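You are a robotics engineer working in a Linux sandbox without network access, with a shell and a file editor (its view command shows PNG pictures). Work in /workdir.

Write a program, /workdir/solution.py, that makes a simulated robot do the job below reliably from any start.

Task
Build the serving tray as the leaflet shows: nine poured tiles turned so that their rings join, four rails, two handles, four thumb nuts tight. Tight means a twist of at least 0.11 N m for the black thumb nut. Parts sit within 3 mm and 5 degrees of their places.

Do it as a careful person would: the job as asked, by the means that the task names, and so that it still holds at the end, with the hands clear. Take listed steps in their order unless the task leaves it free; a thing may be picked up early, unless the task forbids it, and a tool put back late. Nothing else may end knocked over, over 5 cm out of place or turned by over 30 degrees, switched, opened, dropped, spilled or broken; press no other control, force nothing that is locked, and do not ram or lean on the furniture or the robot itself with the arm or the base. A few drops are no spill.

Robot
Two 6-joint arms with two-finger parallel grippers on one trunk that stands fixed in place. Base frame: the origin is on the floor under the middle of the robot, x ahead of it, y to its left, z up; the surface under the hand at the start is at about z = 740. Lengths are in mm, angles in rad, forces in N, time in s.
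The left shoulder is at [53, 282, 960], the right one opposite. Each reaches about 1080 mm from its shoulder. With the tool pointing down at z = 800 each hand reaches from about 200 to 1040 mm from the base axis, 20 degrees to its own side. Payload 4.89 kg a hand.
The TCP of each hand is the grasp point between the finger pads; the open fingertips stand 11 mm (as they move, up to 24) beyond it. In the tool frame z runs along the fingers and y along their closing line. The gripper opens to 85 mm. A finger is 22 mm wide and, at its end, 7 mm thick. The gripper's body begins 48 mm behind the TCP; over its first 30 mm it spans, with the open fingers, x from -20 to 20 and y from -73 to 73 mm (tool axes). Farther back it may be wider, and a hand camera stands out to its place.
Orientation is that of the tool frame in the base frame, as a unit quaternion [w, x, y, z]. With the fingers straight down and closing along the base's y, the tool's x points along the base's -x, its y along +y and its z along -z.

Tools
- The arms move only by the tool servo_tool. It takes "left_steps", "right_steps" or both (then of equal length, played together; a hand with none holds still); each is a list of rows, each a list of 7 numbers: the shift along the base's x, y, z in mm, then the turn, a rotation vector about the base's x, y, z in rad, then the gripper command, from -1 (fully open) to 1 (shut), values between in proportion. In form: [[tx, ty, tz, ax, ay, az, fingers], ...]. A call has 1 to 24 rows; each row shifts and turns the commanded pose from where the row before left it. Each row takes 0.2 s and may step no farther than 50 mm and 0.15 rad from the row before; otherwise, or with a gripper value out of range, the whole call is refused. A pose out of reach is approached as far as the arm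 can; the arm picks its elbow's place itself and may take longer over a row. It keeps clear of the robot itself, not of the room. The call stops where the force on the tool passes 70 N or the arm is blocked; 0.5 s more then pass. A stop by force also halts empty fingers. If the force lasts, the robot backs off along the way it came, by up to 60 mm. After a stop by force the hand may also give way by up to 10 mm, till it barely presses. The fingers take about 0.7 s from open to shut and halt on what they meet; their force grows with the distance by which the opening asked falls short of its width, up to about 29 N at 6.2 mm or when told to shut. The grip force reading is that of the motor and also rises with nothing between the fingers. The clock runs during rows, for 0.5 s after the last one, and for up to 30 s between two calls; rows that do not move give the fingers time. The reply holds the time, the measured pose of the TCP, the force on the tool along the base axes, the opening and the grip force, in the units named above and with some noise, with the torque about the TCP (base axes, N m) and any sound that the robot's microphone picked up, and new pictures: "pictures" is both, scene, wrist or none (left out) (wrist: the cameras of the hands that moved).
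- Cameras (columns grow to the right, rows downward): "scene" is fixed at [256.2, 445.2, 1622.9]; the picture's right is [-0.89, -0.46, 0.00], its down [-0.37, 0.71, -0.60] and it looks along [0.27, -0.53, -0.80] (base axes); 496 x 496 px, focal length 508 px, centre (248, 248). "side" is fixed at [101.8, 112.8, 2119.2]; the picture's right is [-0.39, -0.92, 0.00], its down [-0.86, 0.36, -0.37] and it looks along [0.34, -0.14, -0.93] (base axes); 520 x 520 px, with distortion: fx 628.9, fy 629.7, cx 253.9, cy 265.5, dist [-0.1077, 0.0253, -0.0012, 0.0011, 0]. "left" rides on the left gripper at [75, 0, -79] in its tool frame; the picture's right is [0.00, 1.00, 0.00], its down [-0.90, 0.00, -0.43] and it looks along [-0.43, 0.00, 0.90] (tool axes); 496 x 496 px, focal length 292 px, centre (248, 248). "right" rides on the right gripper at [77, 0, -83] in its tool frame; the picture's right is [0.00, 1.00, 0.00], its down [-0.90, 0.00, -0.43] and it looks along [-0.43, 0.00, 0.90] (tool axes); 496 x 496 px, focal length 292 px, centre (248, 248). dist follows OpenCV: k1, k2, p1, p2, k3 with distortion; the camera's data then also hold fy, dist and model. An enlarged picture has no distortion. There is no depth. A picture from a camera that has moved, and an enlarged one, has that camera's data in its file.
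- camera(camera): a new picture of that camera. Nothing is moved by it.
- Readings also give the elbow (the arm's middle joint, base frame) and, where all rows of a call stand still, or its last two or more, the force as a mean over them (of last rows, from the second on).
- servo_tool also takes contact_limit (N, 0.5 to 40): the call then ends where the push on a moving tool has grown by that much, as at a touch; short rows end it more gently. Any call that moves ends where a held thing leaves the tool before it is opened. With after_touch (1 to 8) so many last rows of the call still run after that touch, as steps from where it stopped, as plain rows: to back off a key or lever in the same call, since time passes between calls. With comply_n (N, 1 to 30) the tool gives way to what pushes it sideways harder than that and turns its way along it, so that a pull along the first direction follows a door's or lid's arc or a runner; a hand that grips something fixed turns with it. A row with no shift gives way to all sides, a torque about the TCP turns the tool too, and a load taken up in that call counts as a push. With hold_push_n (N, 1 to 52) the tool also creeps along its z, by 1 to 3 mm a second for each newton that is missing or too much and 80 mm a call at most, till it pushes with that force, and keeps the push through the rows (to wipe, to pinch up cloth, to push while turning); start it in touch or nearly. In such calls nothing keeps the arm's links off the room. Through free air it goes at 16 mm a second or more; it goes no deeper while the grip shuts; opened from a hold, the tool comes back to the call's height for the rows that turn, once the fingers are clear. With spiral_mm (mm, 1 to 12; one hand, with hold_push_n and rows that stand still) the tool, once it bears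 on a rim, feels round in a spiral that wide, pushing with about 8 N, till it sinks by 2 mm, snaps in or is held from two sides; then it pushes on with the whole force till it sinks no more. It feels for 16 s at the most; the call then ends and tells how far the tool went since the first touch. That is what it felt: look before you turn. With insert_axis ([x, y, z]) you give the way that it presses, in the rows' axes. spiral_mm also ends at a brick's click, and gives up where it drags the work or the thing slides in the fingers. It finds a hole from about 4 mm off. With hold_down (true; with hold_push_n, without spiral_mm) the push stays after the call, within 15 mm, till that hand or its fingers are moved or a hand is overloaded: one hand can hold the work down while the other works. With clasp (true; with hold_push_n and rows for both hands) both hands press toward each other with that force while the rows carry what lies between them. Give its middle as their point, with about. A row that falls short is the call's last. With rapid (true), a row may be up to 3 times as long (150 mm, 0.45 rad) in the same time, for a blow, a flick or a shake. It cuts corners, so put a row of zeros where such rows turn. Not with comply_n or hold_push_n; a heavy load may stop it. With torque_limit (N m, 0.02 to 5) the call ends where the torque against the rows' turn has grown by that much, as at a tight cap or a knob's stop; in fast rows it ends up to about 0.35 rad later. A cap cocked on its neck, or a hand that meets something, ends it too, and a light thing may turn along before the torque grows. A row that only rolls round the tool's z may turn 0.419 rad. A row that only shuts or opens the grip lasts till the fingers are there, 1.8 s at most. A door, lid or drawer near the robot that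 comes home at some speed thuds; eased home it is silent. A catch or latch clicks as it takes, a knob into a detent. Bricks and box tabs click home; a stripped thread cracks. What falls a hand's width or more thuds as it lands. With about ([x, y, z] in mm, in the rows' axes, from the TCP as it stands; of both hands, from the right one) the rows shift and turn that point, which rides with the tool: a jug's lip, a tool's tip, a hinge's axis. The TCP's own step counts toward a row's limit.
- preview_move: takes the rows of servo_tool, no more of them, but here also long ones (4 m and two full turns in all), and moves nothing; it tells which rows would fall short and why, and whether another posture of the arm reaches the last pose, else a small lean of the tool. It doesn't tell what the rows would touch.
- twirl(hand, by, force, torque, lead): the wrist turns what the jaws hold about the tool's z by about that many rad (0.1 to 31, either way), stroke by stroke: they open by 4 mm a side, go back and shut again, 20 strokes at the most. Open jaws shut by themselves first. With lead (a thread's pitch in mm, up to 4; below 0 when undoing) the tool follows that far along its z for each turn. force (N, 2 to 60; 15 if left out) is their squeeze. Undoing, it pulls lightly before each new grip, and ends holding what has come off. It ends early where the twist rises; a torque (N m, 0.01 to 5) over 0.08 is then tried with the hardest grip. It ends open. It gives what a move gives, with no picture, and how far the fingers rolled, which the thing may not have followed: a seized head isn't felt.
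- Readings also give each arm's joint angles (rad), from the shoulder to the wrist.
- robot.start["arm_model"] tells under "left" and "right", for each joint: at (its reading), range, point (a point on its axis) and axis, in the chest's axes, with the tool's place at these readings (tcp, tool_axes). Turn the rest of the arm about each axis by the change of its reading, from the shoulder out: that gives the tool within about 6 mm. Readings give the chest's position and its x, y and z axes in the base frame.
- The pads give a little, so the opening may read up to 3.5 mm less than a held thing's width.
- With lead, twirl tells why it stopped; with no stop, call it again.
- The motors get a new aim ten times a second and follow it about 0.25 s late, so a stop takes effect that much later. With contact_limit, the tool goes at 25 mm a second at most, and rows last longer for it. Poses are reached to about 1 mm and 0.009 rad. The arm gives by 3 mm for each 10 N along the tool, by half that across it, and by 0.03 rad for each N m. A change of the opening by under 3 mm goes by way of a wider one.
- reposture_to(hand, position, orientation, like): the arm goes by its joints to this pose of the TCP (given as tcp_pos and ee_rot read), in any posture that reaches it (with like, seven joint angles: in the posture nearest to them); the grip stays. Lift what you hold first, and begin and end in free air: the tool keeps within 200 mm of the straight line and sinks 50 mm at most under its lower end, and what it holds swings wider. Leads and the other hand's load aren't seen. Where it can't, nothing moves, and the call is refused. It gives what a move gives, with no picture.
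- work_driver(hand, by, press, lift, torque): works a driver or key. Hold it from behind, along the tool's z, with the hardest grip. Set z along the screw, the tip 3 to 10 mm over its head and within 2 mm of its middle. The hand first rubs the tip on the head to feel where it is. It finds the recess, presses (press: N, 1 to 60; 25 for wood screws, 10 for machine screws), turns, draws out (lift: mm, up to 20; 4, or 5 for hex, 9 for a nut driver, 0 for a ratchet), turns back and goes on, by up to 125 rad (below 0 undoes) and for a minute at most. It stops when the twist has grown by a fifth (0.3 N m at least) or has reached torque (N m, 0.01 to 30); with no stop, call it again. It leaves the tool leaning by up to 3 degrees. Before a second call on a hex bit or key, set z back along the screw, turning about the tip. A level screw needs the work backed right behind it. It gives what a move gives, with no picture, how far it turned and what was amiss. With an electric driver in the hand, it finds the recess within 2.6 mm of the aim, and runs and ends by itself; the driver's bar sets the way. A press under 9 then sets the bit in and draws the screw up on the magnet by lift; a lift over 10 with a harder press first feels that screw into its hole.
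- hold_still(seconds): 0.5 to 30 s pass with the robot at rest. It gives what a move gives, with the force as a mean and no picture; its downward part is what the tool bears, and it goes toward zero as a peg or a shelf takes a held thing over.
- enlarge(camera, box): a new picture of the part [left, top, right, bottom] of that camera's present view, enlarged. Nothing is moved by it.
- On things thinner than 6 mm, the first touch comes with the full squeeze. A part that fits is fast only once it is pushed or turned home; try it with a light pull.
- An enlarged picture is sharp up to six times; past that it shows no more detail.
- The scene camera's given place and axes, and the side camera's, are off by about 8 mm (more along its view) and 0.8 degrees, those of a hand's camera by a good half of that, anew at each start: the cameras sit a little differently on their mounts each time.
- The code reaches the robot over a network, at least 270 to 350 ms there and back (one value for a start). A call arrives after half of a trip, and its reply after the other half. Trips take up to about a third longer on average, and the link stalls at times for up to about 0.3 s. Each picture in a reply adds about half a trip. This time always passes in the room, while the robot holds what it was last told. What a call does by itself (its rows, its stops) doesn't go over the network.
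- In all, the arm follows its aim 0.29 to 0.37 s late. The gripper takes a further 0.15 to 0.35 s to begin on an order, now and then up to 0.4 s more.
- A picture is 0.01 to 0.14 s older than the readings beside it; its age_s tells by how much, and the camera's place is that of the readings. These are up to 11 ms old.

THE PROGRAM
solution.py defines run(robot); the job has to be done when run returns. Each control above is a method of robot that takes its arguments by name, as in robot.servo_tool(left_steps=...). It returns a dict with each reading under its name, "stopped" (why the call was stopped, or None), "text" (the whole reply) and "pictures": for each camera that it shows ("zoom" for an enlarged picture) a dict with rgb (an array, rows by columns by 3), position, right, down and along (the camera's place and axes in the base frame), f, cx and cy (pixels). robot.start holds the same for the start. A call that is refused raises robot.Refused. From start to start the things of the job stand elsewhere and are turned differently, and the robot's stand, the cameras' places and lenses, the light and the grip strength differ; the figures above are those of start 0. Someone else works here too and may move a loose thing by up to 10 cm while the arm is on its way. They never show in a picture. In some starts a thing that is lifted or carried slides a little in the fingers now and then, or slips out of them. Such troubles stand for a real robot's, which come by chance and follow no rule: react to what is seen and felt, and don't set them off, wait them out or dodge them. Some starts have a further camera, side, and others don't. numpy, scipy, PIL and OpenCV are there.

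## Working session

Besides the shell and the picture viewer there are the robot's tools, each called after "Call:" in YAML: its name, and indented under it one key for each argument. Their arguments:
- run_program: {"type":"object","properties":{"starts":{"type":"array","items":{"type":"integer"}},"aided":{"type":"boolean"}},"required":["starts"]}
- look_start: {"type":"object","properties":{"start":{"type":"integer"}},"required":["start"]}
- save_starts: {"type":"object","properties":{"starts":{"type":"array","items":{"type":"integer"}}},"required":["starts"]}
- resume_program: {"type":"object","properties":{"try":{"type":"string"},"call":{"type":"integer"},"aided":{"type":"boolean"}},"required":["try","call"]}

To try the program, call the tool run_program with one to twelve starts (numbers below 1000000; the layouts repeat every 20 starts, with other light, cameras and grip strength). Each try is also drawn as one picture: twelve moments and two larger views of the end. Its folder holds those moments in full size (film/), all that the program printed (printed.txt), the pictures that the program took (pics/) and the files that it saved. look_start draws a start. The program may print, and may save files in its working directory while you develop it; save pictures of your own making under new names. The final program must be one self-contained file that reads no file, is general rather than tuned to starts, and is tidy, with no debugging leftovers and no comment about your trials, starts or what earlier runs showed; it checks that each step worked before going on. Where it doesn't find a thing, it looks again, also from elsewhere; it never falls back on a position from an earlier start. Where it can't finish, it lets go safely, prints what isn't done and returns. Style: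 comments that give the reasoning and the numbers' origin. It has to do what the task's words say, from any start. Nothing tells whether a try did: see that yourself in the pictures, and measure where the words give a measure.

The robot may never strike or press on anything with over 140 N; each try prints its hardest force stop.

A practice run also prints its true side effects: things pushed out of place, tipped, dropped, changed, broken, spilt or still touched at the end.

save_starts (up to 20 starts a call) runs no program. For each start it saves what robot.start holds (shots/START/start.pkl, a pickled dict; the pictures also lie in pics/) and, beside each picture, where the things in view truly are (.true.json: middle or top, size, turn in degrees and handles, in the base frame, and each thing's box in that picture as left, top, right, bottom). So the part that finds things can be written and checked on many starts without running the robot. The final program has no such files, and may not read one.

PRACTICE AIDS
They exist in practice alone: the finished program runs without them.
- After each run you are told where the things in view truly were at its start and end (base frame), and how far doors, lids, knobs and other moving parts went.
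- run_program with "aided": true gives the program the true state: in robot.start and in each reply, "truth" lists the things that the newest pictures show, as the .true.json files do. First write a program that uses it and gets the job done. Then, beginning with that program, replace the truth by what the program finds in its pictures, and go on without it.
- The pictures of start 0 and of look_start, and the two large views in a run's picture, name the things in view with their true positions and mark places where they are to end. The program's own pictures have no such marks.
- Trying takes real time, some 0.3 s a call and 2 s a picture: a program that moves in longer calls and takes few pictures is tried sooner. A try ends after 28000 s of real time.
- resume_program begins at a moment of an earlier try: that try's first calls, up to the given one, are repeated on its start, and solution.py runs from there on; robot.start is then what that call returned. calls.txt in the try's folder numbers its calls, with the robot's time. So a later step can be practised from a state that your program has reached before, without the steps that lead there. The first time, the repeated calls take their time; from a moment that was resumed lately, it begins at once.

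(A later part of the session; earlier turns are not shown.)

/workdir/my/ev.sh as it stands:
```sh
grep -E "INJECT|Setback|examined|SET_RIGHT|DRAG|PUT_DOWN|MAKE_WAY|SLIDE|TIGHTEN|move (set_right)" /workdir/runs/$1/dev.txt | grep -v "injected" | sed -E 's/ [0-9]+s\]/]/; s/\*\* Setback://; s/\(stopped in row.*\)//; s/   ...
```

```bash
cd /workdir; cat src/e_job.py
```

```text
# ---------------------------------------------------------------- the job

# The hand works upright. It leans about its closing line only to get at a part in a corner or under an overhang.
# That dips one corner of the 22 mm wide fingertips, so they are shifted to bring it near the part's middle.
UPRIGHT = [(0, 0)]
STANCES = UPRIGHT + [(sign * lean, -sign * shift)
                     for lean, shift in ((0.25, 8), (0.5, 8), (0.5, 2), (0.75, 8)) for sign in (1, -1)]
# From this far back along the fingers, their tips are above a handle's bar and do not hide a part from the camera.
STANDOFF = 36


def tool_over(height, angle, opening, lean=0, shift=0):
    """The tool's pose in a part's axes, with the fingertips' lowest corner at that height."""
    return (pose([0, 0, height + (11 - abs(shift)) * np.sin(abs(lean))], angle, turn([0, lean, 0]))
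            @ pose([shift, 0, tip_length(opening)], axes=DOWN))


class Grasp:
    """A way to take a part: the tool's pose in the part's axes, and the opening with which it comes down."""

    def __init__(self, kind, angle, tips, play, lean=0, shift=0):
        self.T = tool_over(tips, angle, kind.width, lean, shift)
        self.angle, self.tips = angle, tips
        self.opening = kind.width + 2 * play + 4 * (kind is HANDLE)


class Job(Workplace):

    def __init__(self, robot):
        super().__init__(robot)
        self.setbacks, self.chance = 0, np.random.default_rng(0)

    # ---- planning

    def luck(self):
        """After setbacks some chance comes into the costs, so that the same try is not made over and over."""
        return self.chance.uniform(0, 2 * self.setbacks)

    def room(self, T, opening, but=None):
        """Room (mm) round the hand at that pose and on its way there. Room below counts fourfold, as it is felt."""
        points = np.concatenate([apply(T, hand_points(opening) - back * UP) for back in (0, 12, 24, STANDOFF)])
        gaps = [box_gaps(points, *box) for box in self.obstacles(but)]
        return min(self.table.gap_to_tall(points) - 9, self.table.gaps_to_clutter(points).min(),
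                   *(np.maximum(beside, 4 * above - 3).min() for beside, above in gaps))

    def grasps(self, arm, part, stances=UPRIGHT):
        """The best feasible grasp, with its cost, for each heading from which the part can be taken."""
        kind, rim = part.kind, apply(part.T, part.kind.rim()[0])
        count = 12 * min(len(stances), 3) if kind is NUT else 2 if kind.long else 4
        for angle in np.arange(count) * 2 * np.pi / count:
            options = []
            for tips, play, (lean, shift) in itertools.product(kind.tips, (6, 3), stances):
                grasp = Grasp(kind, angle, tips, play, lean, shift)
                T = part.T @ grasp.T
                if not (arm.reaches(T) and arm.reaches(raised(T, 60))):
                    continue
                room = self.room(T, grasp.opening, part)
                if room < 0.5 or apply(T, hand_points(kind.width))[:, 2].min() < self.table.z + 1.5:
                    continue
                hidden = self.table.hides(apply(T, arm.camera[:3, 3] - STANDOFF * UP), rim).mean()
                if hidden < 0.15:
                    cost = 12 / min(room, play, 6) + (tips - kind.tips[0]) / 2 + 15 / min(room + 3, 15)
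                    cost += sum(1 + 6 * np.cos(angle - g.angle) ** 2 + 3 * (tips == g.tips) for g in part.tried)
                    options.append((cost + abs(yaw_of(T)) + 10 * abs(lean) + 20 * hidden + self.luck(), grasp))
            if options:
                yield min(options, key=lambda option: option[0])

    def can_put(self, arm, T, opening):
        return (arm.reaches(T) and arm.reaches(raised(T, 50))
                and self.table.gap_to_tall(apply(T, hand_points(opening))) > 8)

    def under_fingers(self, T):
        """The height of what the fingertips come down on, for the tool at T in the base's axes."""
        cells = [tuple(np.round(apply(T, [0, side * PITCH, 0])[:2] / PITCH).astype(int)) for side in (-1, 1)]
        return EDGE.height if any(cell in self.tray.cells for cell in cells) else RIB

    def places(self, kind):
        """The open steps for that kind of part, each with all the poses in which the part may sit there."""
        count = 12 if kind is NUT else kind.turns
        return [(step, step[1] @ pose(yaw=i * 2 * np.pi / count))
                for step in self.todo if step[0] is kind for i in range(count)]

    def ways_in(self, arm, kind, grasp):
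        """The places that the arm can fill with that grasp: (cost, step, the part's pose there)."""
        for step, slot in self.places(kind):
            T = self.base @ slot @ grasp.T
            if self.can_put(arm, T, grasp.opening):
                # A stroke on a nut is half a turn: begun at 90 degrees, it keeps the camera off the leaflet.
                cost = 3 * abs(yaw_of(T) - QUARTER) if kind is NUT else abs(yaw_of(T))
                yield cost + (self.under_fingers(slot @ grasp.T) / 2 if kind.cell else 0), step, slot

    def plan(self, kind, parts):
        """The best (arm, part, grasp, step, slot) that takes one of the parts to a place, or None."""
        plans = []
        for arm, part in itertools.product(self.arms, parts):
            for cost, grasp in self.grasps(arm, part):
                cost += (arm is not self.active) + 20 * (part.kind is not kind)
                for more, step, slot in self.ways_in(arm, kind, grasp):
                    way = np.linalg.norm((self.base @ slot - part.T)[:2, 3]) / 300
                    plans.append((cost + more + way, arm, part, grasp, step, slot))
        return min(plans, key=lambda plan: plan[0])[1:] if plans else None

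    def spots(self, arm, part, tool):
        """Free places on the table, nearest first, for the part with the tool at that pose in the place's axes."""
        kind, boxes = part.kind, self.obstacles(part)
        places = plane_points(pose([*part.T[:2, 3], self.table.z]), 600, 600, 30).reshape(-1, 3)
        outline = plane_points(np.eye(4), *kind.half, 10).reshape(-1, 3)
        # A hand that lies far over needs room to draw back, too.
        margin = 3 + 30 * abs(tool[2, 1])
        for place in places[np.argsort(np.linalg.norm(places - part.T[:3, 3], axis=1))]:
            if self.table.is_free(place[None], 30):
                for spin in (0, 1, -1, 2, -2, 3, -3, 4):
                    T = pose(place, np.arctan2(part.T[1, 0], part.T[0, 0]) + spin * np.pi / 4)
                    points = apply(T, outline)
                    if (self.table.is_free(points, 30) and self.can_put(arm, T @ tool, kind.width + 12)
                            and all(box_gaps(points, *box)[0].min() > 19 + margin for box in boxes)
                            and self.room(T @ tool, kind.width + 12, part) > margin):
                        yield T

    def make_way(self, kind, wanted):
        """Moves a wanted part to where it can be taken to its place, or else moves a neighbour that hems it in."""
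        def distance(part):
            points = plane_points(part.T, *part.kind.half, 5).reshape(-1, 3)
            return min(box_gaps(points, p.T, p.kind.half, 0)[0].min() for p in wanted)

        for part in wanted + sorted((p for p in self.loose if p not in wanted and distance(p) < 20), key=distance):
            options = [(cost, arm, grasp) for arm in self.arms for cost, grasp in self.grasps(arm, part, STANCES)]
            for _, arm, grasp in sorted(options, key=lambda option: option[0]):
                self.loose.remove(part)
                spot = next((T for T in itertools.islice(self.spots(arm, part, grasp.T), 0, 600, 7)
                             if part not in wanted or self.plan(kind, [Part(kind, T)])), None)
                self.loose.append(part)
                if spot is not None:
                    self.use(arm)
                    self.pick(arm, part, grasp, alike(part.kind))
                    part.tried = []
                    return self.put_down(arm, spot)
        self.drag(wanted[self.chance.integers(len(wanted))])

    # ---- taking, carrying and putting down

    def close_on(self, arm, tool, kind, short=2.5):
        """Goes down along the fingers to that pose, gently, and shuts them unless they stay too far short of it."""
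        if not arm.move(tool, step=5, contact_limit=4) and (inverse(tool) @ arm.T)[2, 3] < -short:
            raise Trouble(f"the fingers met something beside the {kind.name}")
        arm.grip(0)

    def pick(self, arm, part, grasp, sorts):
        """Takes the part, after a close look from just above it, if it is of one of these sorts."""
        kind = part.kind
        part.tried.append(grasp)
        arm.set_opening(grasp.opening)
        clear = max(kind.tall - grasp.tips, 0) + 6
        self.travel(arm, part.T @ grasp.T @ pose(-STANDOFF * UP))
        view = arm.look(corners(part.T, *(kind.half + 12), kind.height))
        starts = [part.T @ pose([shift, 0, 0]) for shift in ((0, -8, 8) if kind.long else (0,))]
        T, good, sort, part.upturned = best_face([view], kind, starts, spread(kind, 2.5, 2.5, 0.01, 0.01, 0.01, 1.7), 6)
        # Two thirds of a long part's rim are its sides, which fit however far it has slid along them.
        if good < (0.8 if kind.long else 0.6 if kind.cell else 0.5) or (kind.cell and not is_turned_so(view, kind, T)):
            self.loose.remove(part)
            raise Lost(part, f"the {kind.name} is not where it was")
        part.kind, part.T, part.sure = sort, T, True
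        self.rest_on_table(part)
        if sort not in sorts:
            raise Trouble(f"on a close look the {kind.name} is the other sort")
        tool = T @ grasp.T
        arm.go(tool @ pose([0, 0, -clear]), rest=2)
        if grasp.opening < kind.width + 10 or self.room(tool, grasp.opening, part) < 2.5:
            arm.settle(tool @ pose([0, 0, -clear]), corners(np.eye(4), 11, kind.width / 2), 0.6)
        self.close_on(arm, tool, kind, 2.5 + kind.tips[-1] - grasp.tips)
        if abs(arm.width - kind.width) > 3:
            raise Trouble(f"the fingers did not shut on the {kind.name} squarely")
        self.loose.remove(part)
        # The fingers centre the part and square it up; only along them it stays where it was.
        x, _, z = apply(inverse(arm.T), T[:3, 3])
        arm.load, arm.held = part, pose([x, 0, z], axes=inverse(grasp.T)[:3, :3])

    def back_out(self, arm):
        """If something overhangs the hand or its load, rises on a slant that leads away from it."""
        def gap(way):
            return min(self.table.gaps_to_clutter(points + t * way).min() for t in (0.2, 0.4, 0.6, 0.8, 1))

        points, straight = apply(arm.T, arm.points()), 50 * UP
        if self.prepared and gap(straight) < 2:
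            way = max([straight, *(straight + 35 * CIRCLE[::2])], key=gap)
            arm.go(pose(way) @ arm.aim, step=8, rest=1)

    def carry(self, arm, goal):
        """Carries the load gently to that pose of the tool, 15 mm above whatever lies along its way."""
        self.back_out(arm)
        points, path = arm.points(), self.route(arm, goal, self.table.z + 60)
        swept = np.concatenate([apply(at_height(between(a, b, t), self.table.z), points)
                                for a, b in zip(path, path[1:]) for t in np.linspace(0, 1, 40)])
        swept = swept[swept[:, 2] < self.table.z + 80]
        floor = self.table.z + np.where(self.table.beside_clutter(swept) < 15, Table.CLUTTER, 20)
        for T, half, height in self.obstacles():
            near = box_gaps(swept, T, half, height)[0] < 15
            floor[near] = np.maximum(floor[near], corners(T, *half, height)[:, 2].max())
        level = self.table.z + (floor + 15 - swept[:, 2]).max()
        arm.go(*[at_height(T, max(T[2, 3], level)) for T in path], goal, step=25)

    def check_grip(self, arm):
        if arm.is_empty():
            raise Trouble(f"the {arm.load.kind.name} is no longer in the fingers")

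    def check_hold(self, arm):
        """Measures how the load sits in the fingers. It counts as having slid only if that fits clearly better."""
        self.check_grip(arm)
        kind, T = arm.load.kind, arm.T @ arm.held
        view = arm.look(corners(T, *(kind.half + 10), kind.height))
        pivot = arm.T @ pose([0, 0, tip_length(kind.width) - 4])
        roll = 0.3 if kind is HANDLE else 0.03
        stayed = fit_rim([view], T, kind.rim(), spread(kind, 0.6, 0.4, 0.4, roll, 0.3, 0.1), 2.0, pivot)
        slid = fit_rim([view], T, kind.rim(), spread(kind, 3, 0.4, 2.5, roll, 3, 0.1), 7.0, pivot)
        T, good = slid if slid[1] > stayed[1] + 0.1 else stayed
        if good < 0.5:
            raise Trouble(f"the {kind.name} sits askew in the fingers")
        arm.held = inverse(arm.T) @ T

    def let_go(self, arm):
        arm.grip(min(arm.width + 8, 85))
        arm.load = None

    def put_down(self, arm, spot=None):
        """Puts the load on a free place. If it is held askew, the hand rolls it upright as far as it can."""
        part, kind = arm.load, arm.load.kind
        roll = np.arctan2(-arm.held[2, 1], -arm.held[2, 2]) * (abs(arm.held[1, 0]) < 0.1)
        # The hand's body meets the table when it lies over by more than 70 degrees with a handle, 57 with the
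        # rest. That tips them past their balance. A part held deep in the fingers would stay on the lower one.
        shallow = apply(arm.held, UP * kind.height / 2)[2] > tip_length(arm.width) + 1
        most = 1.22 if kind is HANDLE else 1.0 * shallow
        resting = rolled(roll - np.clip(roll, -most, most) * (abs(roll) > 0.6 or kind.long), kind.tall / 2)
        resting = raised(resting, -kind.lowest(resting))
        tool, before = resting @ inverse(arm.held), 0.0
        for spot in [spot] if spot is not None else itertools.islice(self.spots(arm, part, tool), 0, 60, 20):
            goal = spot @ tool
            leaning = abs(tool[2, 1]) > 0.3
            above = raised(goal, 45 if leaning else 18)
            self.carry(arm, pose(above[:3, 3], yaw_of(goal), DOWN) if leaning else above)
            arm.go(above, step=25)
            arm.move(raised(goal, -3), step=4, contact_limit=3)
            self.check_grip(arm)
            # An early touch means a thing in the way, unless it is the same at two places: then the load has slid.
            early = arm.T[2, 3] - goal[2, 3]
            if early < 12 or abs(early - before) < 3:
                break
            before = early
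        else:
            raise Trouble(f"there is no room to put the {kind.name} down")
        if abs(roll) < 0.1:
            self.let_go(arm)
            part.T = spot
            self.loose.append(part)
            return
        # The hand rises as it opens, so that its lower finger stays off the table. From a handle it draws back
        # level, so as not to lift the bar; the rest bear on the lower finger, which slides out along itself.
        play = 3 if kind is HANDLE else 2
        arm.set_opening(arm.width + 2 * play)
        arm.load = None
< truncated lines 262-334 >
...   arm.go(raised(arm.aim, 16), spot @ tool(after + 12, lean), step=10)
            arm.move(spot @ tool(after - 2, lean), step=2, contact_limit=3)
            self.let_go(arm)
        else:
            arm.go(raised(arm.aim, 30), spot @ tool(60, 0))
        raise Lost(Part(NUT, spot), "the thumb nut lay upside down and had to be turned")

    def slide(self, arm, tool, way):
        """Sets the shut fingertips down on a part, and moves it that way under a light push."""
        self.use(arm)
        arm.set_opening(0)
        self.travel(arm, tool @ pose(-STANDOFF * UP))
        if not arm.move(tool @ pose(6 * UP), step=2, contact_limit=3):
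            arm.move(pose(way) @ arm.aim, step=np.clip(np.linalg.norm(way) / 20, 1, 6), hold_push_n=4)
        arm.go(raised(arm.aim, 20))

    def drag(self, part):
        """Slides a part that the fingers cannot get round to where they can."""
        kind, boxes = part.kind, self.obstacles(part)
        outline = plane_points(part.T, *kind.half, 8).reshape(-1, 3)

        def gap(points):
            return min(box_gaps(points, *box)[0].min() for box in boxes)

        ways = []
        for way in np.concatenate([length * CIRCLE[::2] for length in (30, 70, 120, 180, 250)]):
            swept = np.concatenate([outline + t * way for t in np.linspace(0, 1, 12)])
            if (self.table.is_free(outline + way, 10) and self.table.beside_clutter(swept).min() > min(
                    3, self.table.beside_clutter(outline).min() - 1)
                    and self.table.gap_to_tall(swept) > min(5, self.table.gap_to_tall(outline) - 1)):
                pushes_others = gap(swept) < min(3, gap(outline) - 0.5)
                ways.append((np.linalg.norm(way) / 30 + 10 * pushes_others + max(15 - gap(outline + way), 0)
                             + self.luck(), way))
        top = pose(part.grip_line()[:3, 3] + UP * (4.5 if kind is HANDLE else kind.height / 2))
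        for _, way in sorted(ways, key=lambda option: option[0]):
            for stance, arm, angle in itertools.product(STANCES, self.arms, np.arange(-11, 12) / 4):
                tool = top @ tool_over(0, angle, 0, *stance)
                path = [pose(t * way) @ tool for t in (0, 0.3, 0.6, 1)]
                if all(arm.reaches(T) and self.room(T, 0, part) > 0.5 for T in path):
                    self.loose.remove(part)
                    self.slide(arm, tool, way)
                    raise Lost(Part(kind, pose(way) @ part.T), f"the {kind.name} had to be dragged clear")
        raise Trouble(f"the {kind.name} cannot be got at")

    # ---- fitting the parts

    def line_up(self, arm, slot, height):
        """Brings the load to that height above its place. Returns the tool's pose for the place itself."""
        kind = arm.load.kind
        self.carry(arm, raised(self.base @ slot @ inverse(arm.held), height + 12))
        self.check_hold(arm)
        goal = self.base @ slot @ inverse(arm.held)
        keys = corners(arm.held, *((STUD, 0) if kind.long else (20, 20) if kind.cell else (0, 0)))
        arm.go(raised(goal, height), rest=2)
        arm.settle(raised(goal, height), keys, 0.65 if kind.long else 0.5)
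        return goal

    def lay_tile(self, arm, slot):
        """Lowers the tile till it, or the fingertips, bear on something, and lets it go."""
        floor = max(self.under_fingers(slot @ inverse(arm.held)) - arm.held[2, 3] + tip_length(50), 0)
        goal = self.line_up(arm, slot, max(floor, RIB) + 2)
        arm.move(raised(goal, floor - 2), step=2, contact_limit=3)
        if arm.stopped and "left the tool" in arm.stopped:
            raise Trouble("the tile slipped out")
        self.let_go(arm)

    def work_down(self, arm, goal, height, first):
        """Wiggles the load under a light push, toward `first` to begin with, till it is down to that height."""
        second = np.cross(UP, first)
        for size in (1.0, 1.5, 2.0):
            if arm.T[2, 3] < goal[2, 3] + height:
                break
            here = at_height(goal, arm.aim[2, 3])
            path = [pose(size * shift) @ here for shift in (first, second, -first, -second, 0 * first)]
            if arm.load.kind.long and size > 1:
                # One end alone may rest on something, so each is swung out in turn.
                path[1:1] = [path[0] @ pose(yaw=sign * size / STUD) for sign in (1, -1)]
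            arm.move(*path, step=size / 2.5, hold_push_n=5)
        return arm.T[2, 3] < goal[2, 3] + height

    def slip_on(self, arm, slot):
        """Lowers a rail or handle over its two studs and all the way down, so that it cannot jam halfway."""
        kind = arm.load.kind
        entry = STUD_TIP - slot[2, 3] - 9 * (kind is HIGH_RAIL)
        for _ in range(3):
            goal = self.line_up(arm, slot, entry + 1.5)
            arm.move(raised(goal, entry - 4), step=2, contact_limit=6)
            if arm.T[2, 3] < goal[2, 3] + entry - 2.5:
                break
            arm.go(raised(goal, entry + 8), step=5)
        else:
            raise Trouble(f"the {kind.name} does not go over its studs")
        # The holes have 0.5 mm of play. Kept outward, a rail misses the ribs and leaves room for the next.
        outward = self.base[:3, :2] @ slot[:2, 3] / STUD
        goal = pose(0.6 * outward * (kind in RAILS)) @ goal
        arm.move(raised(goal, entry - 6), raised(goal, -1.5), step=3, contact_limit=4)
        self.check_grip(arm)
        self.work_down(arm, goal, 1.5, outward)
        self.let_go(arm)

    def screw_on(self, arm, slot):
        """Lowers the nut over its stud's plain tip onto the thread, which begins 6 mm above its seat."""
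        entry = STUD_TIP - slot[2, 3]
        goal = self.line_up(arm, slot, entry + 1.5)
        arm.move(raised(goal, entry - 5.5), step=1, contact_limit=3)
        self.check_grip(arm)
        if not self.work_down(arm, goal, entry - 3, self.base[:3, 0]):
            raise Trouble("the thumb nut does not go over its stud")
        self.let_go(arm)
        self.tighten(arm, slot)

    def tighten(self, arm, slot):
        """Turns the nut on this stud till it is tight: six turns at 1 mm a turn, two at a time."""
        seat = (self.base @ slot)[:3, 3] + UP * (NUT.tips[0] + tip_length(NUT.width))
        # The hand lags behind the nut as it turns, so it is set to the nut's height anew each time.
        for height in (6, 4, 2, 0.3, 0, 0):
            arm.move(pose(seat + height * UP, yaw_of(arm.aim), DOWN), step=3, contact_limit=4)
            arm.read(self.robot.twirl(hand=arm.name, by=4 * np.pi, force=15, torque=TWIST, lead=1.0))
            arm.aim = arm.T
            arm.set_opening(max(arm.width, NUT.width + 10))
            if "torque asked for" in str(arm.stopped):
                return
        raise Lost(Part(NUT, self.base @ slot), "the thumb nut does not get tight")

    def misfit(self, kind, slot, T):
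        """How far (mm) the part's corners are from their places, sideways and in height."""
        half = kind.half * (kind is not NUT)
        off = corners(inverse(self.base @ slot) @ T, *half) - corners(np.eye(4), *half)
        return np.linalg.norm(off[:, :2], axis=1).max(), np.abs(off[:, 2]).max()

    def sits(self, views, kind, slot):
        """Whether the views show the part in that place, and a tile turned the right way."""
        T, good = fit_rim(views, self.base @ slot, kind.rim(), spread(kind, 1, 1, 1, 0.5, 1, 0.01 + (kind is not NUT)))
        # A rail that is down at one end only still fits along much of its rim; the stud hides some of a nut's.
        return (good > (0.6 if kind is NUT else 0.75) and max(self.misfit(kind, slot, T)) < 2
                and (not kind.cell or is_turned_so(views[-1], kind, T)))

    def inspect(self, step, slot, part=None):
        """Checks that the part is in its place, and counts the step as done. A tile that is nearly so is rubbed in."""
        kind, tray = step[0], Tray([*self.tray.done, step])
        if part is None:
            arm = self.active
            arm.go(raised(arm.aim, 15))
            views = [arm.look(corners(self.base @ slot, *(kind.half + 8), kind.height)), self.look_at_base(tray)]
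        if part is not None or not self.sits(views, kind, slot):
            part = part or Part(kind, self.base @ slot)
            for tries_left in (2, 1, 0):
                if not self.examine(part):
                    raise Lost(part, f"the {kind.name} is not in its place")
                aside, high = self.misfit(kind, slot, part.T)
                if max(aside, high) < 2.2 and part.kind is kind:
                    break
                if not (kind.cell and aside < 12 and tries_left):
                    part.sure = True
                    self.loose.append(part)
                    raise Trouble(f"the {kind.name} does not sit in its place")
                way = (self.base @ slot - part.T)[:3, 3] * [1, 1, 0]
                top = pose(apply(part.T, UP * kind.height)) @ tool_over(0, 0, 0)
                self.slide(self.active, top, way * (1 + 2 / max(np.linalg.norm(way), 0.1)))
                self.look_at_base(tray)
                part.T = self.base @ slot
        self.tray, self.setbacks = tray, 0
        self.todo = [other for other in self.todo if other is not step]

    def finish_in_place(self, part):
        """If the part has dropped into or onto a place of its own, finishes that step. Returns whether it has."""
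        kind = part.kind
        for step, slot in self.places(kind) if kind is self.todo[0][0] else []:
            aside, high = self.misfit(kind, slot, part.T)
            if kind is NUT and aside < 4 and high < 12 and not part.upturned:
                grasp = Grasp(NUT, 0, NUT.tips[0], 6)
                ways = [(cost + (arm is not self.active), arm, spun) for arm in self.arms
                        for cost, other, spun in self.ways_in(arm, NUT, grasp) if other is step]
                if not ways:
                    raise Trouble("neither arm gets to the thumb nut on its stud")
                _, arm, slot = min(ways, key=lambda way: way[0])
                self.use(arm)
                self.look_at_studs(arm, slot, [0])
                self.loose.remove(part)
                arm.set_opening(grasp.opening)
                self.travel(arm, raised(self.base @ slot @ grasp.T, 22))
                self.tighten(arm, slot)
                self.inspect(step, slot)
                return True
            if kind is not NUT and max(aside, high) < (12 if kind.cell else 3) and not part.sure:
                self.loose.remove(part)
                self.inspect(step, slot, part)
                return True
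        return False

    # ---- the whole

    def fit_next(self):
        """Does the next step, or else something that brings it nearer."""
        kind = self.todo[0][0]
        if self.lacks(kind):
            self.search(kind, self.base[:3, 3])
        # The sort of a rail is sure only after a close look.
        parts = [p for p in self.loose if p.kind is kind or (p.kind in alike(kind) and not p.sure)]
        stray = next((p for p in self.loose if self.is_stray(p)), None)
        if stray:
            if self.finish_in_place(stray):
                return
            if stray.kind.long or (stray.kind is NUT and tilt_of(stray.T) > 0.8):
                return self.set_right(stray)
            kind, parts = stray.kind, [stray]
        elif not parts:
            # One rail too many is of the other sort, so it has landed upside down: the one that was found last.
            return self.set_right([p for p in self.loose if p.kind in alike(kind)][-1])
        plan = self.plan(kind, parts) if kind is self.todo[0][0] else None
        if plan is None:
            self.setbacks += 1
            return self.make_way(kind, parts)
        arm, part, grasp, step, slot = plan
        if arm is not self.active or not self.tray.done:
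            self.use(arm)
            self.look_at_base(self.tray)
            self.use(arm)
        if not kind.cell:
            self.look_at_studs(arm, slot, [0] if kind is NUT else [-STUD, STUD])
        self.pick(arm, part, grasp, [kind])
        if part.upturned:
            return self.turn_over(arm)
        (self.lay_tile if kind.cell else self.screw_on if kind is NUT else self.slip_on)(arm, slot)
        self.inspect(step, slot)

    def free_hand(self, arm):
        """Gets the hand empty and clear. Returns the part that has slipped out of it, if any."""
        slipped = None
        if arm.load:
            slipped = Part(arm.load.kind, arm.T @ arm.held)
            arm.move(raised(arm.aim, 15), step=4, contact_limit=10)
            if not arm.is_empty():
                slipped = self.put_down(arm)
            arm.load = None
        elif arm.fingers > 0.9 and not arm.is_empty():
            self.let_go(arm)
        self.back_out(arm)
        arm.go(at_height(arm.aim, max(arm.aim[2, 3], self.level)), within=20)
        arm.set_opening(85)
        return slipped

    def recover(self, trouble):
        """Gets back to a known state: the hand empty and clear, and the base and all parts located."""
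        lost = self.free_hand(self.active) or (trouble.part if isinstance(trouble, Lost) else None)
        self.look_at_base(self.tray)
        if lost and self.lacks(lost.kind):
            self.search(lost.kind, lost.T[:3, 3])

    def build(self):
        """Works through the steps, and gets over setbacks as long as that leads on."""
        trouble = None
        while self.todo:
            try:
                if not self.prepared:
                    self.prepare()
                elif trouble:
                    self.recover(trouble)
                trouble = None
                self.fit_next()
            except Exception as new:  # A refused call, or a fit that breaks down, is a setback like any other.
                print(f"Setback: {new}.")
                trouble, self.setbacks = new, self.setbacks + 1
            if self.setbacks > (15 if self.prepared else 3):
                return

    def leave(self):
        """Gets both hands empty and clear of the work."""
        for arm in self.arms:
            for way_out in (self.free_hand, self.set_down_here, self.park):
                try:
                    way_out(arm)
                except Exception as trouble:
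                    print(f"On leaving: {trouble}.")

    def set_down_here(self, arm):
        """The last resort for a load with no free place: it is lowered till it bears on something, and let go."""
        if arm.load:
            arm.move(at_height(arm.aim, self.table.z + 25), step=5, contact_limit=3)
            self.let_go(arm)
            arm.go(at_height(arm.aim, self.level), within=20)


def run(robot):
    job = Job(robot)
    job.build()
    job.leave()
    if job.todo:
        print("Not done: " + ", ".join(kind.name for kind, _ in job.todo) + ".")
    else:
        print("The tray is built: every part was seen in its place, and all four thumb nuts are tight.")
```

```bash
cd /workdir; sed -n 255,338p src/e_job.py; cat src/x10.py; cat src/dev.py
```

```text
            self.loose.append(part)
            return
        # The hand rises as it opens, so that its lower finger stays off the table. From a handle it draws back
        # level, so as not to lift the bar; the rest bear on the lower finger, which slides out along itself.
        play = 3 if kind is HANDLE else 2
        arm.set_opening(arm.width + 2 * play)
        arm.load = None
        arm.go(raised(arm.aim, play * abs(tool[2, 1])), rest=4)
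        back = pose(-30 * goal[:3, 2] * [1, 1, kind is not HANDLE]) @ arm.aim
        arm.go(back, step=5, rest=0)
        arm.go(raised(back, 70), pose(back[:3, 3] + 90 * UP, yaw_of(back), DOWN))
        raise Lost(Part(kind, spot), f"the {kind.name} has been laid down anew")

    # ---- parts that lie badly

    def set_right(self, part):
        """Takes a part that has fallen over or lies on something by its middle line, and lays it on the table."""
        part.sure = False
        if part.kind in RAILS and not self.is_on_table(part):
            # Against the tray's wood it is not sure which side is up. That shows once it lies on the table.
            part.T = part.T @ rolled(wrap(roll_of(part.T), QUARTER) - roll_of(part.T), part.kind.height / 2)
        elif part.kind in RAILS and sum(p.kind is part.kind for p in self.loose) > len(self.places(part.kind)) / 2:
            part.flip()
        kind, line, roll = part.kind, part.grip_line(), roll_of(part.T)
        width = 10 if kind is HANDLE else 20 if kind.long else kind.height
        # The pads lie against flat faces; the handle's round bar is taken from straight above.
        lean = 0 if kind is HANDLE else np.clip(wrap(roll, QUARTER), -0.35, 0.35)
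        depths = (4,) if kind is HANDLE else (-6,) if kind is NUT else (-5,) if self.is_on_table(part) else (3, -1)
        options = []
        for arm, along, depth, play, angle in itertools.product(
                self.arms, np.array([0, 1, -1, 2, -2]) * (11 if kind is HANDLE else 25 * kind.long),
                depths, (8, 5), (0, np.pi)):
            T = line @ rolled(lean) @ pose([along, 0, 0]) @ tool_over(-depth, angle, width)
            if arm.reaches(T) and self.table.gap_to_tall(apply(T, hand_points(width + 2 * play))) > 8:
                cost = abs(along) / 20 + abs(yaw_of(T)) - min(self.room(T, width + 2 * play, part), 6)
                cost += (arm is not self.active) + self.luck() - (depth + play) / 3
                options.append((cost, arm, T, width + 2 * play))
        if not options or (self.setbacks > 4 and self.chance.uniform() < 0.3):
            return self.drag(part)
        _, arm, tool, opening = min(options, key=lambda option: option[0])
        self.use(arm)
        arm.set_opening(opening)
        self.loose.remove(part)
        self.travel(arm, tool @ pose(-STANDOFF * UP))
        self.close_on(arm, tool, kind)
        if arm.is_empty():
            raise Lost(part, f"the fingers missed the {kind.name}")
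        square = line @ rolled(roll if kind is HANDLE else roll - wrap(roll, QUARTER) + lean) @ rolled(-roll)
        arm.load, arm.held = part, inverse(arm.T) @ square @ inverse(line) @ part.T
        # The lower end is raised first: if it is over a stud, it binds as long as the part is tilted.
        level = pose(arm.T[:3, 3] + UP * (3 + 120 * abs(arm.T[2, 0])), yaw_of(arm.T), DOWN)
        if not arm.move(level, raised(level, 30), step=4, contact_limit=5) and not arm.is_empty():
            arm.move(tool, step=4, contact_limit=5)
            self.let_go(arm)
            raise Lost(part, f"the {kind.name} is caught on something")
        self.check_grip(arm)
        self.put_down(arm)

    def turn_over(self, arm):
        """Turns the nut in the fingers the right way up, in two strokes: onto its rim, and on past its balance."""
        def tool(height, lean):
            return pose(UP * height, axes=turn([0, lean, 0])) @ pose(UP * tip_length(NUT.width), axes=DOWN)

        # About its closing line the hand can lean 1.15 rad with the camera uppermost. The other way, at 0.38 rad,
        # a corner of the fingertips comes within 2 mm of the table while their middle is at that of the nut.
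        part, back = arm.load, -0.38
        spot = next((T for T in self.spots(arm, part, tool(12, 1.15))
                     if all(self.can_put(arm, T @ tool(6, lean), 36) and self.room(T @ tool(6, lean), 36) > 3
                            for lean in (back, 0, 0.6))), None)
        if spot is None:
            raise Trouble("there is no room to turn the thumb nut over")
        arm.held = pose(arm.held[:3, 3], axes=DOWN)
        self.put_down(arm, spot)
        self.loose.remove(part)
        for before, after, lean in ((6.2, 12, 1.15), (12, 10, 0.8)):
            arm.go(raised(arm.aim, 16), spot @ tool(before + 16, back), step=10)
            self.close_on(arm, spot @ tool(before, back), NUT)
            if abs(arm.width - NUT.width) > 3:
                break
            arm.go(raised(arm.aim, 16), spot @ tool(after + 12, lean), step=10)
            arm.move(spot @ tool(after - 2, lean), step=2, contact_limit=3)
            self.let_go(arm)
        else:
            arm.go(raised(arm.aim, 30), spot @ tool(60, 0))
# dev: drop parts on purpose to exercise the recovery
def experiment(robot):
    job=JOB[0]=Job(robot)
    job.prepare()
    rng=np.random.default_rng(int(abs(robot.start['left_tcp_pos'][1])*10+abs(robot.start['right_tcp_pos'][0])*1000))
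    dropped=set()
    plain=Job.line_up
    def line_up(s,arm,slot,height):
        key=len(s.todo)
        if key not in dropped and key in KEYS:
            dropped.add(key)
            goal=raised(s.base@slot@inverse(arm.held),height+12)
            f=rng.choice([rng.uniform(0.1,0.6),rng.uniform(0.6,1.0),rng.uniform(0.85,1.0)])
            mid=between(at_height(arm.aim,goal[2,3]+5),goal,f)
            roll=rng.choice([0,0,0.5,-0.5])
            s.carry(arm,raised(mid,10*abs(roll)))
            if roll: arm.go(nudged(arm.aim,[0,0,0,roll,0,0]))
            say('INJECT drop',arm.load.kind.name,'f',round(f,2),'roll',roll,'bottom',round((arm.T@arm.held)[2,3]-s.table.z)); BRIEF.append(f'<{arm.load.kind.name}>')
            arm.grip(arm.width+10); arm.go(pose(arm.aim[:3,3]+UP*30,yaw_of(arm.aim),DOWN)); arm.grip(0)
            raise Trouble('injected')
        return plain(s,arm,slot,height)
    Job.line_up=line_up
    job.build()
    job.leave()
    say('DONE')
NB=0
KEYS=(18,15,12,10,8,6,5,3,1)

import pickle, time, traceback, sys
np.set_printoptions(precision=2, suppress=True, linewidth=200)
class Recorder:
    def __init__(s, robot):
        s._r=robot; s.start=robot.start; s.Refused=robot.Refused; s.log=[('start',{},robot.start)]; s.t=0
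    def __getattr__(s, name):
        f=getattr(s._r,name)
        def call(**kw):
            r=f(**kw); s.log.append((name,kw,r)); s.t=r.get('time_s',s.t)
            for p in r.get('pictures',{}).values(): p['index']=len(s.log)-1
            if name=='twirl': h=kw['hand']; say('    twirl',kw['by'],'->',r[h+'_tcp_pos'],r[h+'_grip_width'],r[h+'_moment'],r['text'].split('chest axes')[1].split('\n',1)[1].replace('\n','; '))
            return r
        return call
    def save(s):
        out=[]
        for n,kw,r in s.log:
            r=dict(r); r['pictures']={k:dict(v,rgb=cv2.imencode('.jpg',v['rgb'],[cv2.IMWRITE_JPEG_QUALITY,97,cv2.IMWRITE_JPEG_SAMPLING_FACTOR,cv2.IMWRITE_JPEG_SAMPLING_FACTOR_444])[1]) for k,v in r.get('pictures',{}).items()}
            out.append((n,kw,r))
        pickle.dump((out,NOTES),open('log.pkl','wb'))
NOTES=[]; REC=[None]; JOB=[None]
import builtins
LINES=[]
def say(*w): LINES.append(' '.join(map(str,[f'[{len(REC[0].log)-1} {REC[0].t:.0f}s]',*w])))
def print(*w):
    e=sys.exc_info()[1]
    if e is not None and not isinstance(e,Trouble): say(traceback.format_exc()); BRIEF.append('EXC')
    say('**',*w); BRIEF.append(f'[{len(REC[0].log)-1}] '+('DROP' if 'left the tool' in str(w) else ' '.join(map(str,w)).replace('Setback: ','').replace('the ','').replace('is not where it was','moved')[:60]))
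BRIEF=[]; NB=7
def d6(A,B):
    d=inverse(A)@B; return f'{d[:3,3].round(1)} {np.degrees(rotvec(d[:3,:3])).round(1)}'
def wrapit(owner,name,after=None,before=None):
    f=owner[name] if isinstance(owner,dict) else getattr(owner,name)
    def g(*a,**k):
        caller=sys._getframe(1)
        while caller.f_code.co_name.startswith(('<','best_face')): caller=caller.f_back
        c=caller.f_code.co_name
        b=before(c,*a,**k) if before else None
        r=f(*a,**k)
        if after: after(c,b,r,*a,**k)
        return r
    if isinstance(owner,dict): owner[name]=g
    else: setattr(owner,name,g)
def _vi(c,b,r,s,picture,mount=np.zeros(6),tt=0.0): s.index=picture.get('index',0); s.mount=np.array(mount); s.tt=tt
wrapit(View,'__init__',_vi)
def _fr(c,b,r,views,T,rim,spread,reach=3.0,pivot=None):
    kind=next((k.name for k in KINDS if k.rim() is rim),'stud' if rim is STUD_RIM else 'under' if rim is NUT_UNDERSIDE else 'tray')
    NOTES.append(dict(tag=c,kind=kind,views=[(v.index,v.mount) for v in views],T0=T,T=r[0],good=r[1],spread=spread,reach=reach,pivot=pivot))
    say('    rim',c,kind,d6(T,r[0]) if pivot is None else d6(pivot,r[0]@inverse(T)@pivot),f'g{r[1]:.2f}',f'like {likeness(views[0],KIND_[kind],r[0],0. if KIND_[kind].cell else 6.)[0]:.2f}' if kind in KIND_ and c!='check_hold' else '')
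KIND_={k.name:k for k in KINDS}
wrapit(globals(),'fit_rim',_fr)
def _cl(c,b,r,views,kind,T,*a,**k):
    if c!='find_parts': say('    climb',c,kind.name,d6(T,r[1]),f'{r[0]:.2f}')
wrapit(globals(),'climb',_cl)
def _rb(c,b,r,views,base,*a,**k):
    say('    ribs',c,len(views),d6(base,r[0]),'n',r[2],(r[1]*[1,1,1,1e3,1e3,1e3]).round(2) if 'mount' in k else '')
wrapit(globals(),'fit_ribs',_rb)
def _mv(c,b,r,arm,*goals,**k):
    if ('contact_limit' in k or not r or 'hold_push_n' in k) and goals: say('    move',c,'free' if r else 'STOP '+arm.stopped[12:75],'off',(arm.T-goals[-1])[:3,3].round(1),'F',arm.force,'M',arm.moment,'w',arm.width)
wrapit(Arm,'move',_mv)
wrapit(Arm,'settle',lambda c,b,r,*a,**k: say('    settled',round(r,2),'calls',len(REC[0].log)-b),lambda c,*a,**k: len(REC[0].log))
wrapit(Job,'pick',lambda c,b,r,s,arm,*a: say('    picked w',arm.width,arm.held[:3,3]),lambda c,s,arm,part,g,*a: say('PICK',part.kind.name,arm.name,part.T[:3,3].round(),'yaw',round(np.degrees(yaw_of(part.T@g.T))),'tilt',round(np.degrees(tilt_of(part.T))),'lean',round(np.arcsin(g.T[2,0]),2),'tips',g.tips,'open',g.opening,'room',round(s.room(part.T@g.T,g.opening,part),1)))
wrapit(Job,'line_up',None,lambda c,s,arm,slot,h: say('  line_up',slot[:3,3].round(),'yaw',round(np.degrees(yaw_of(s.base@slot@inverse(arm.held)))),'h',round(h,1)))
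wrapit(Job,'work_down',lambda c,b,r,s,arm,goal,*a: say('    down',r,round(arm.T[2,3]-goal[2,3],1),'calls',len(REC[0].log)-b),lambda c,*a,**k: len(REC[0].log))
wrapit(Job,'misfit',lambda c,b,r,*a: c!='finish_in_place' and say('    misfit',np.round(r,1)))
def _ev(c,b,r,view,kind,known): view.known=[(p.kind.name,p.T) for p in known]
wrapit(globals(),'evidence',_ev)
def _fb(c,b,r,views,signs,kind,T):
    NOTES.append(dict(tag='body',kind=kind.name,views=[(v.index,v.mount) for v in views],tts=[v.tt for v in views],known=views[0].known,T0=T,T=r))
    say('    body',kind.name,r[:3,3].round(1),'roll',round(np.degrees(roll_of(r))),'pitch',round(np.degrees(r[2,0])),[shares(v,s,kind,r).round(2).tolist() for v,s in zip(views,signs)])
wrapit(globals(),'fit_body',_fb)
wrapit(globals(),'find_patches',lambda c,b,r,*a: say('    patches',[(p.T[:2,3].round().tolist(),round(float(p.score),2)) for p in r[:5]]))
wrapit(globals(),'shares',lambda c,b,r,v,s,k,T: c in('pick','suspects') and say('    shares',c,k.name,r.round(2)))
for n_ in ('search','examine','make_way','put_down','recover','find_base','slide','drag','set_right','tighten','turn_over'):
    wrapit(Job,n_,(lambda c,b,r,s,*a: say('  examined',r,a[0].kind.name,a[0].T[:3,3].round(1),'tilt',round(np.degrees(tilt_of(a[0].T))),'roll',round(np.degrees(roll_of(a[0].T))),'on table',s.is_on_table(a[0]))) if n_=='examine' else None,lambda c,s,*a,n_=n_: say(' ',n_.upper()))
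def _ts(c,b,r,s,found):
    NOTES.append(dict(tag='prepared',index=len(REC[0].log)-1,base=s.base,mounts=[a.mount for a in s.arms],loose=[(p.kind.name,p.T,p.score) for p in s.loose],table=dict(vars(s.table),points=None)))
    say('STOCK base',s.base[:3,3],round(np.degrees(yaw_of(s.base)),1),'foot',s.table.foot,{k.name:[round(float(p.score),2) for p in s.loose if p.kind is k] for k in KINDS})
wrapit(Job,'take_stock',_ts)
def _bo(c,b,r,s,arm):
    if len(REC[0].log)>b[0]: say('    backed out',c,(arm.T-b[1])[:3,3].round(),'F',arm.force)
wrapit(Job,'back_out',_bo,lambda c,s,arm:(len(REC[0].log),arm.T))
plain_run=run
wrapit(Job,'__init__',lambda c,b,r,s,*a: JOB.__setitem__(0,s))
def run(robot):
    rec=REC[0]=Recorder(robot)
    try: experiment(rec)
    except BaseException as e: say(traceback.format_exc()); BRIEF.append("EXC "+repr(e)[:90])
    finally:
        rec.save(); open('dev.txt','w').write('\n'.join(LINES)+'\n')
        builtins.print('left to do:',len(JOB[0].todo) if JOB[0] else '?','|',' '.join(BRIEF[:NB]+BRIEF[NB:][-1:]))
class Abort(BaseException): pass
def _guard(c,s,*a):
    if REC[0].t>LIMIT: raise Abort()
wrapit(Job,'recover',None,_guard)
LIMIT=3400
```

```bash
cd /workdir; for s in 327 330; do echo == $s; sh my/ev.sh 035_start$s 150 | tail -32 | head -22; done
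```

```text
== 327
[648] examined True thumb nut [ 561.2 -232.9 752.1] tilt 90 roll 90 on table True
[648] SET_RIGHT
[652] move set_right free off [-0.3 -0.3 0.2] F [-0.05 0.16 -0.32] M [-0.03 0.01 0.01] w 11.4
[652] PUT_DOWN
[658] the thumb nut has been laid down anew.
[669] examined True thumb nut [ 536.9 -233.2 740.1] tilt 0 roll 0 on table True
[676] PUT_DOWN
[693] the thumb nut lay upside down and had to be turned.
[704] examined True thumb nut [ 538.5 -233. 740.1] tilt 0 roll 0 on table True
[716] TIGHTEN
[746] TIGHTEN
[758] MAKE_WAY
[763] PUT_DOWN
[775] INJECT drop thumb nut f 0.99 roll 0.0 bottom 57
[790] examined True thumb nut [497.4 115.6 782. ] tilt 52 roll 52 on table False
[790] SET_RIGHT
[794] move set_right STOP ow 4 (left hand): the force on the tool changed by as much as w off [ 2.2 0. -26.2] F [-0.5 -1.8 11.2] M [-0.02 -0.01 -0.01]
[794] the thumb nut is no longer in the fingers.
[806] examined True thumb nut [495.9 113.6 782.4] tilt 57 roll 57 on table False
[808] a stud does not show where it should.
[813] a stud does not show where it should.
[818] a stud does not show where it should.
== 330
[652] the handle has been laid down anew.
[663] examined True handle [ 638.2 -113.5 740.2] tilt 0 roll 0 on table True
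[694] INJECT drop handle f 0.91 roll 0.0 bottom 58
[709] examined True handle [576.9 -7.1 750.6] tilt 101 roll 101 on table True
[709] SET_RIGHT
[713] move set_right free off [0.8 0.2 0.8] F [ 0.16 -0.1 -0.51] M [0.01 0.04 0.01] w 9.9
[713] PUT_DOWN
[719] the handle has been laid down anew.
[730] examined True handle [ 600.3 -115.6 740.2] tilt 0 roll 0 on table True
[765] TIGHTEN
[788] INJECT drop thumb nut f 0.68 roll 0.0 bottom 59
[803] examined True thumb nut [754. -29.3 740.2] tilt 0 roll 0 on table True
[819] TIGHTEN
[851] TIGHTEN
[863] MAKE_WAY
[869] PUT_DOWN
[882] INJECT drop thumb nut f 0.99 roll 0.0 bottom 58
[897] examined True thumb nut [484.4 30.5 780.2] tilt 19 roll 19 on table False
[899] a stud does not show where it should.
[904] a stud does not show where it should.
[909] a stud does not show where it should.
[914] a stud does not show where it should.
```

```bash
cd /workdir; awk -F'[[ ]' '$2>=775 && $2<=813' runs/035_start327/dev.txt | cut -c1-190; echo; awk -F'[[ ]' '$2>=882 && $2<=904' runs/035_start330/dev.txt | cut -c1-190; python3 my/show.py 4 400 035_start327:786-808 035_start330:893-899
```

```text
[775 2339s] INJECT drop thumb nut f 0.99 roll 0.0 bottom 57
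[778 2346s] ** Setback: injected.
[778 2346s]   RECOVER
[779 2348s]     move free_hand free off [0.1 0.1 0.4] F [-0.06  0.06  0.07] M [ 0.02 -0.01  0.01] w 0.1
[782 2356s]     climb look_at_base base [ 0. -0.  0.] [-0.  -0.   0.6] 0.85
[782 2356s]     rim look_at_base tray [ 0.1 -0.1  0. ] [-0.  -0.  -0.4] g1.00 
[782 2356s]   SEARCH
[784 2360s]     patches [([502.0, 119.0], 0.75)]
[784 2360s]   EXAMINE
[790 2372s]     body thumb nut [505.  119.8 788.7] roll -177 pitch -45 [[0.91, 0.09, 0.05], [0.94, 0.06, 0.03], [0.72, 0.28, 0.09]]
[790 2372s]     rim examine thumb nut [-2.3  1.2  1.1] [-6.5  7.6  0.2] g0.25 like 0.31
[790 2372s]     rim examine thumb nut [-0.6  0.1 -0.5] [-5.  -3.6 -0. ] g0.28 like 0.43
[790 2372s]     rim examine under [ 2.2 -4.3  0.2] [ 0.1 -2.3 -0.1] g0.31 
[790 2372s]     rim examine under [ 0.7 -0.3  1. ] [-5.2 -9.4 -0.4] g0.32 
[790 2372s]   examined True thumb nut [497.4 115.6 782. ] tilt 52 roll 52 on table False
[790 2372s]   SET_RIGHT
[792 2384s]     move close_on free off [-0.3 -0.4 -0.2] F [-0.16 -0.13  0.08] M [ 0.   -0.01  0.02] w 27.3
[794 2388s]     move set_right STOP ow 4 (left hand): the force on the tool changed by as much as w off [  2.2   0.  -26.2] F [-0.5 -1.8 11.2] M [-0.02 -0.01 -0.01] w 0.2
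[794 2388s] ** Setback: the thumb nut is no longer in the fingers.
[794 2388s]   RECOVER
[795 2390s]     move free_hand STOP ow 4 (left hand): the held thing left the tool; the commanded p off [ -0.5   0.8 -11.8] F [0.3 0.  0.1] M [-0.02  0.01  0.01] w 0.2
[798 2396s]     climb look_at_base base [0. 0. 0.] [ 0. -0. -0.] 0.84
[798 2396s]     rim look_at_base tray [-0.3 -0.2  0. ] [-0.   0.  -0.1] g0.99 
[798 2396s]   SEARCH
[800 2401s]     patches [([503.0, 115.0], 0.75)]
[800 2401s]   EXAMINE
[806 2413s]     body thumb nut [504.5 116.9 788.5] roll 124 pitch 13 [[0.95, 0.05, 0.06], [0.93, 0.07, 0.02], [0.82, 0.18, 0.13]]
[806 2413s]     rim examine thumb nut [-0.9 -0.8 -0.9] [  5.2 -11.2  -0.4] g0.31 like 0.36
[806 2413s]     rim examine thumb nut [-0.1  0.3  0.9] [-1.6 -1.5  0.1] g0.35 like 0.45
[806 2413s]     rim examine under [-1.  -1.4 -1.4] [ 2.9 -9.4 -0.6] g0.30 
[806 2413s]     rim examine under [-0.5  0.4 -0.1] [-6.8 -0.5 -0.6] g0.31 
[806 2413s]   examined True thumb nut [495.9 113.6 782.4] tilt 57 roll 57 on table False
[808 2419s]     rim look_at_studs stud [ 1.5  0.7 -0. ] [ 0. -0.  0.] g0.23 
[808 2419s] ** Setback: a stud does not show where it should.
[808 2419s]   RECOVER
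[811 2425s]     climb look_at_base base [ 0.  0. -0.] [0. 0. 0.] 0.85
[811 2425s]     rim look_at_base tray [-0.1 -0.1  0. ] [-0.   0.  -0.1] g0.99 
[813 2429s]     rim look_at_studs stud [1.3 0.7 0. ] [ 0. -0.  0.] g0.22 
[813 2429s] ** Setback: a stud does not show where it should.
[813 2429s]   RECOVER

[882 2513s] INJECT drop thumb nut f 0.99 roll 0.0 bottom 58
[885 2519s] ** Setback: injected.
[885 2519s]   RECOVER
[886 2522s]     move free_hand free off [ 0.4  0.1 -0.1] F [-0.17  0.05 -0.21] M [0.   0.01 0.  ] w 0.1
[889 2529s]     climb look_at_base base [1. 0. 0.] [0. 0. 0.] 0.83
[889 2529s]     rim look_at_base tray [-0.5  0.1  0. ] [-0.  -0.  -0.1] g1.00 
[889 2529s]   SEARCH
[891 2533s]   EXAMINE
[897 2544s]     body thumb nut [482.7  33.7 790.6] roll -174 pitch 18 [[0.92, 0.08, 0.04], [0.95, 0.05, 0.13], [0.77, 0.23, 0.05]]
[897 2544s]     rim examine thumb nut [0.4 1.1 1.4] [0.3 0.3 0.5] g0.28 like 0.57
[897 2544s]     rim examine thumb nut [0.5 1.5 1.2] [-2.  -2.1 -0.2] g0.29 like 0.09
[897 2544s]     rim examine thumb nut [ 0.5  1.6 -3.3] [ 1.3  0.6 -0.2] g0.24 like 0.58
[897 2544s]     rim examine under [-0.1 -0.4  0.2] [-0.9  2.4 -0.9] g0.29 
[897 2544s]     rim examine under [-1.5 -0.7  1.5] [ 2.3 -0.1  0.1] g0.32 
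[897 2544s]     rim examine under [-0.1  1.1 -2.2] [-2.7  3.5  0.3] g0.31 
[897 2544s]   examined True thumb nut [484.4  30.5 780.2] tilt 19 roll 19 on table False
[899 2550s]     rim look_at_studs stud [-0.8  0.8 -0. ] [ 0.  0. -0.] g0.20 
[899 2550s] ** Setback: a stud does not show where it should.
[899 2550s]   RECOVER
[902 2555s]     climb look_at_base base [0. 0. 0.] [ 0. -0.  0.] 0.83
[902 2555s]     rim look_at_base tray [0.  0.1 0. ] [ 0. -0. -0.] g1.00 
[904 2559s]     rim look_at_studs stud [0.7 0.9 0. ] [-0.  0. -0.] g0.22 
[904 2559s] ** Setback: a stud does not show where it should.
[904 2559s]   RECOVER
```

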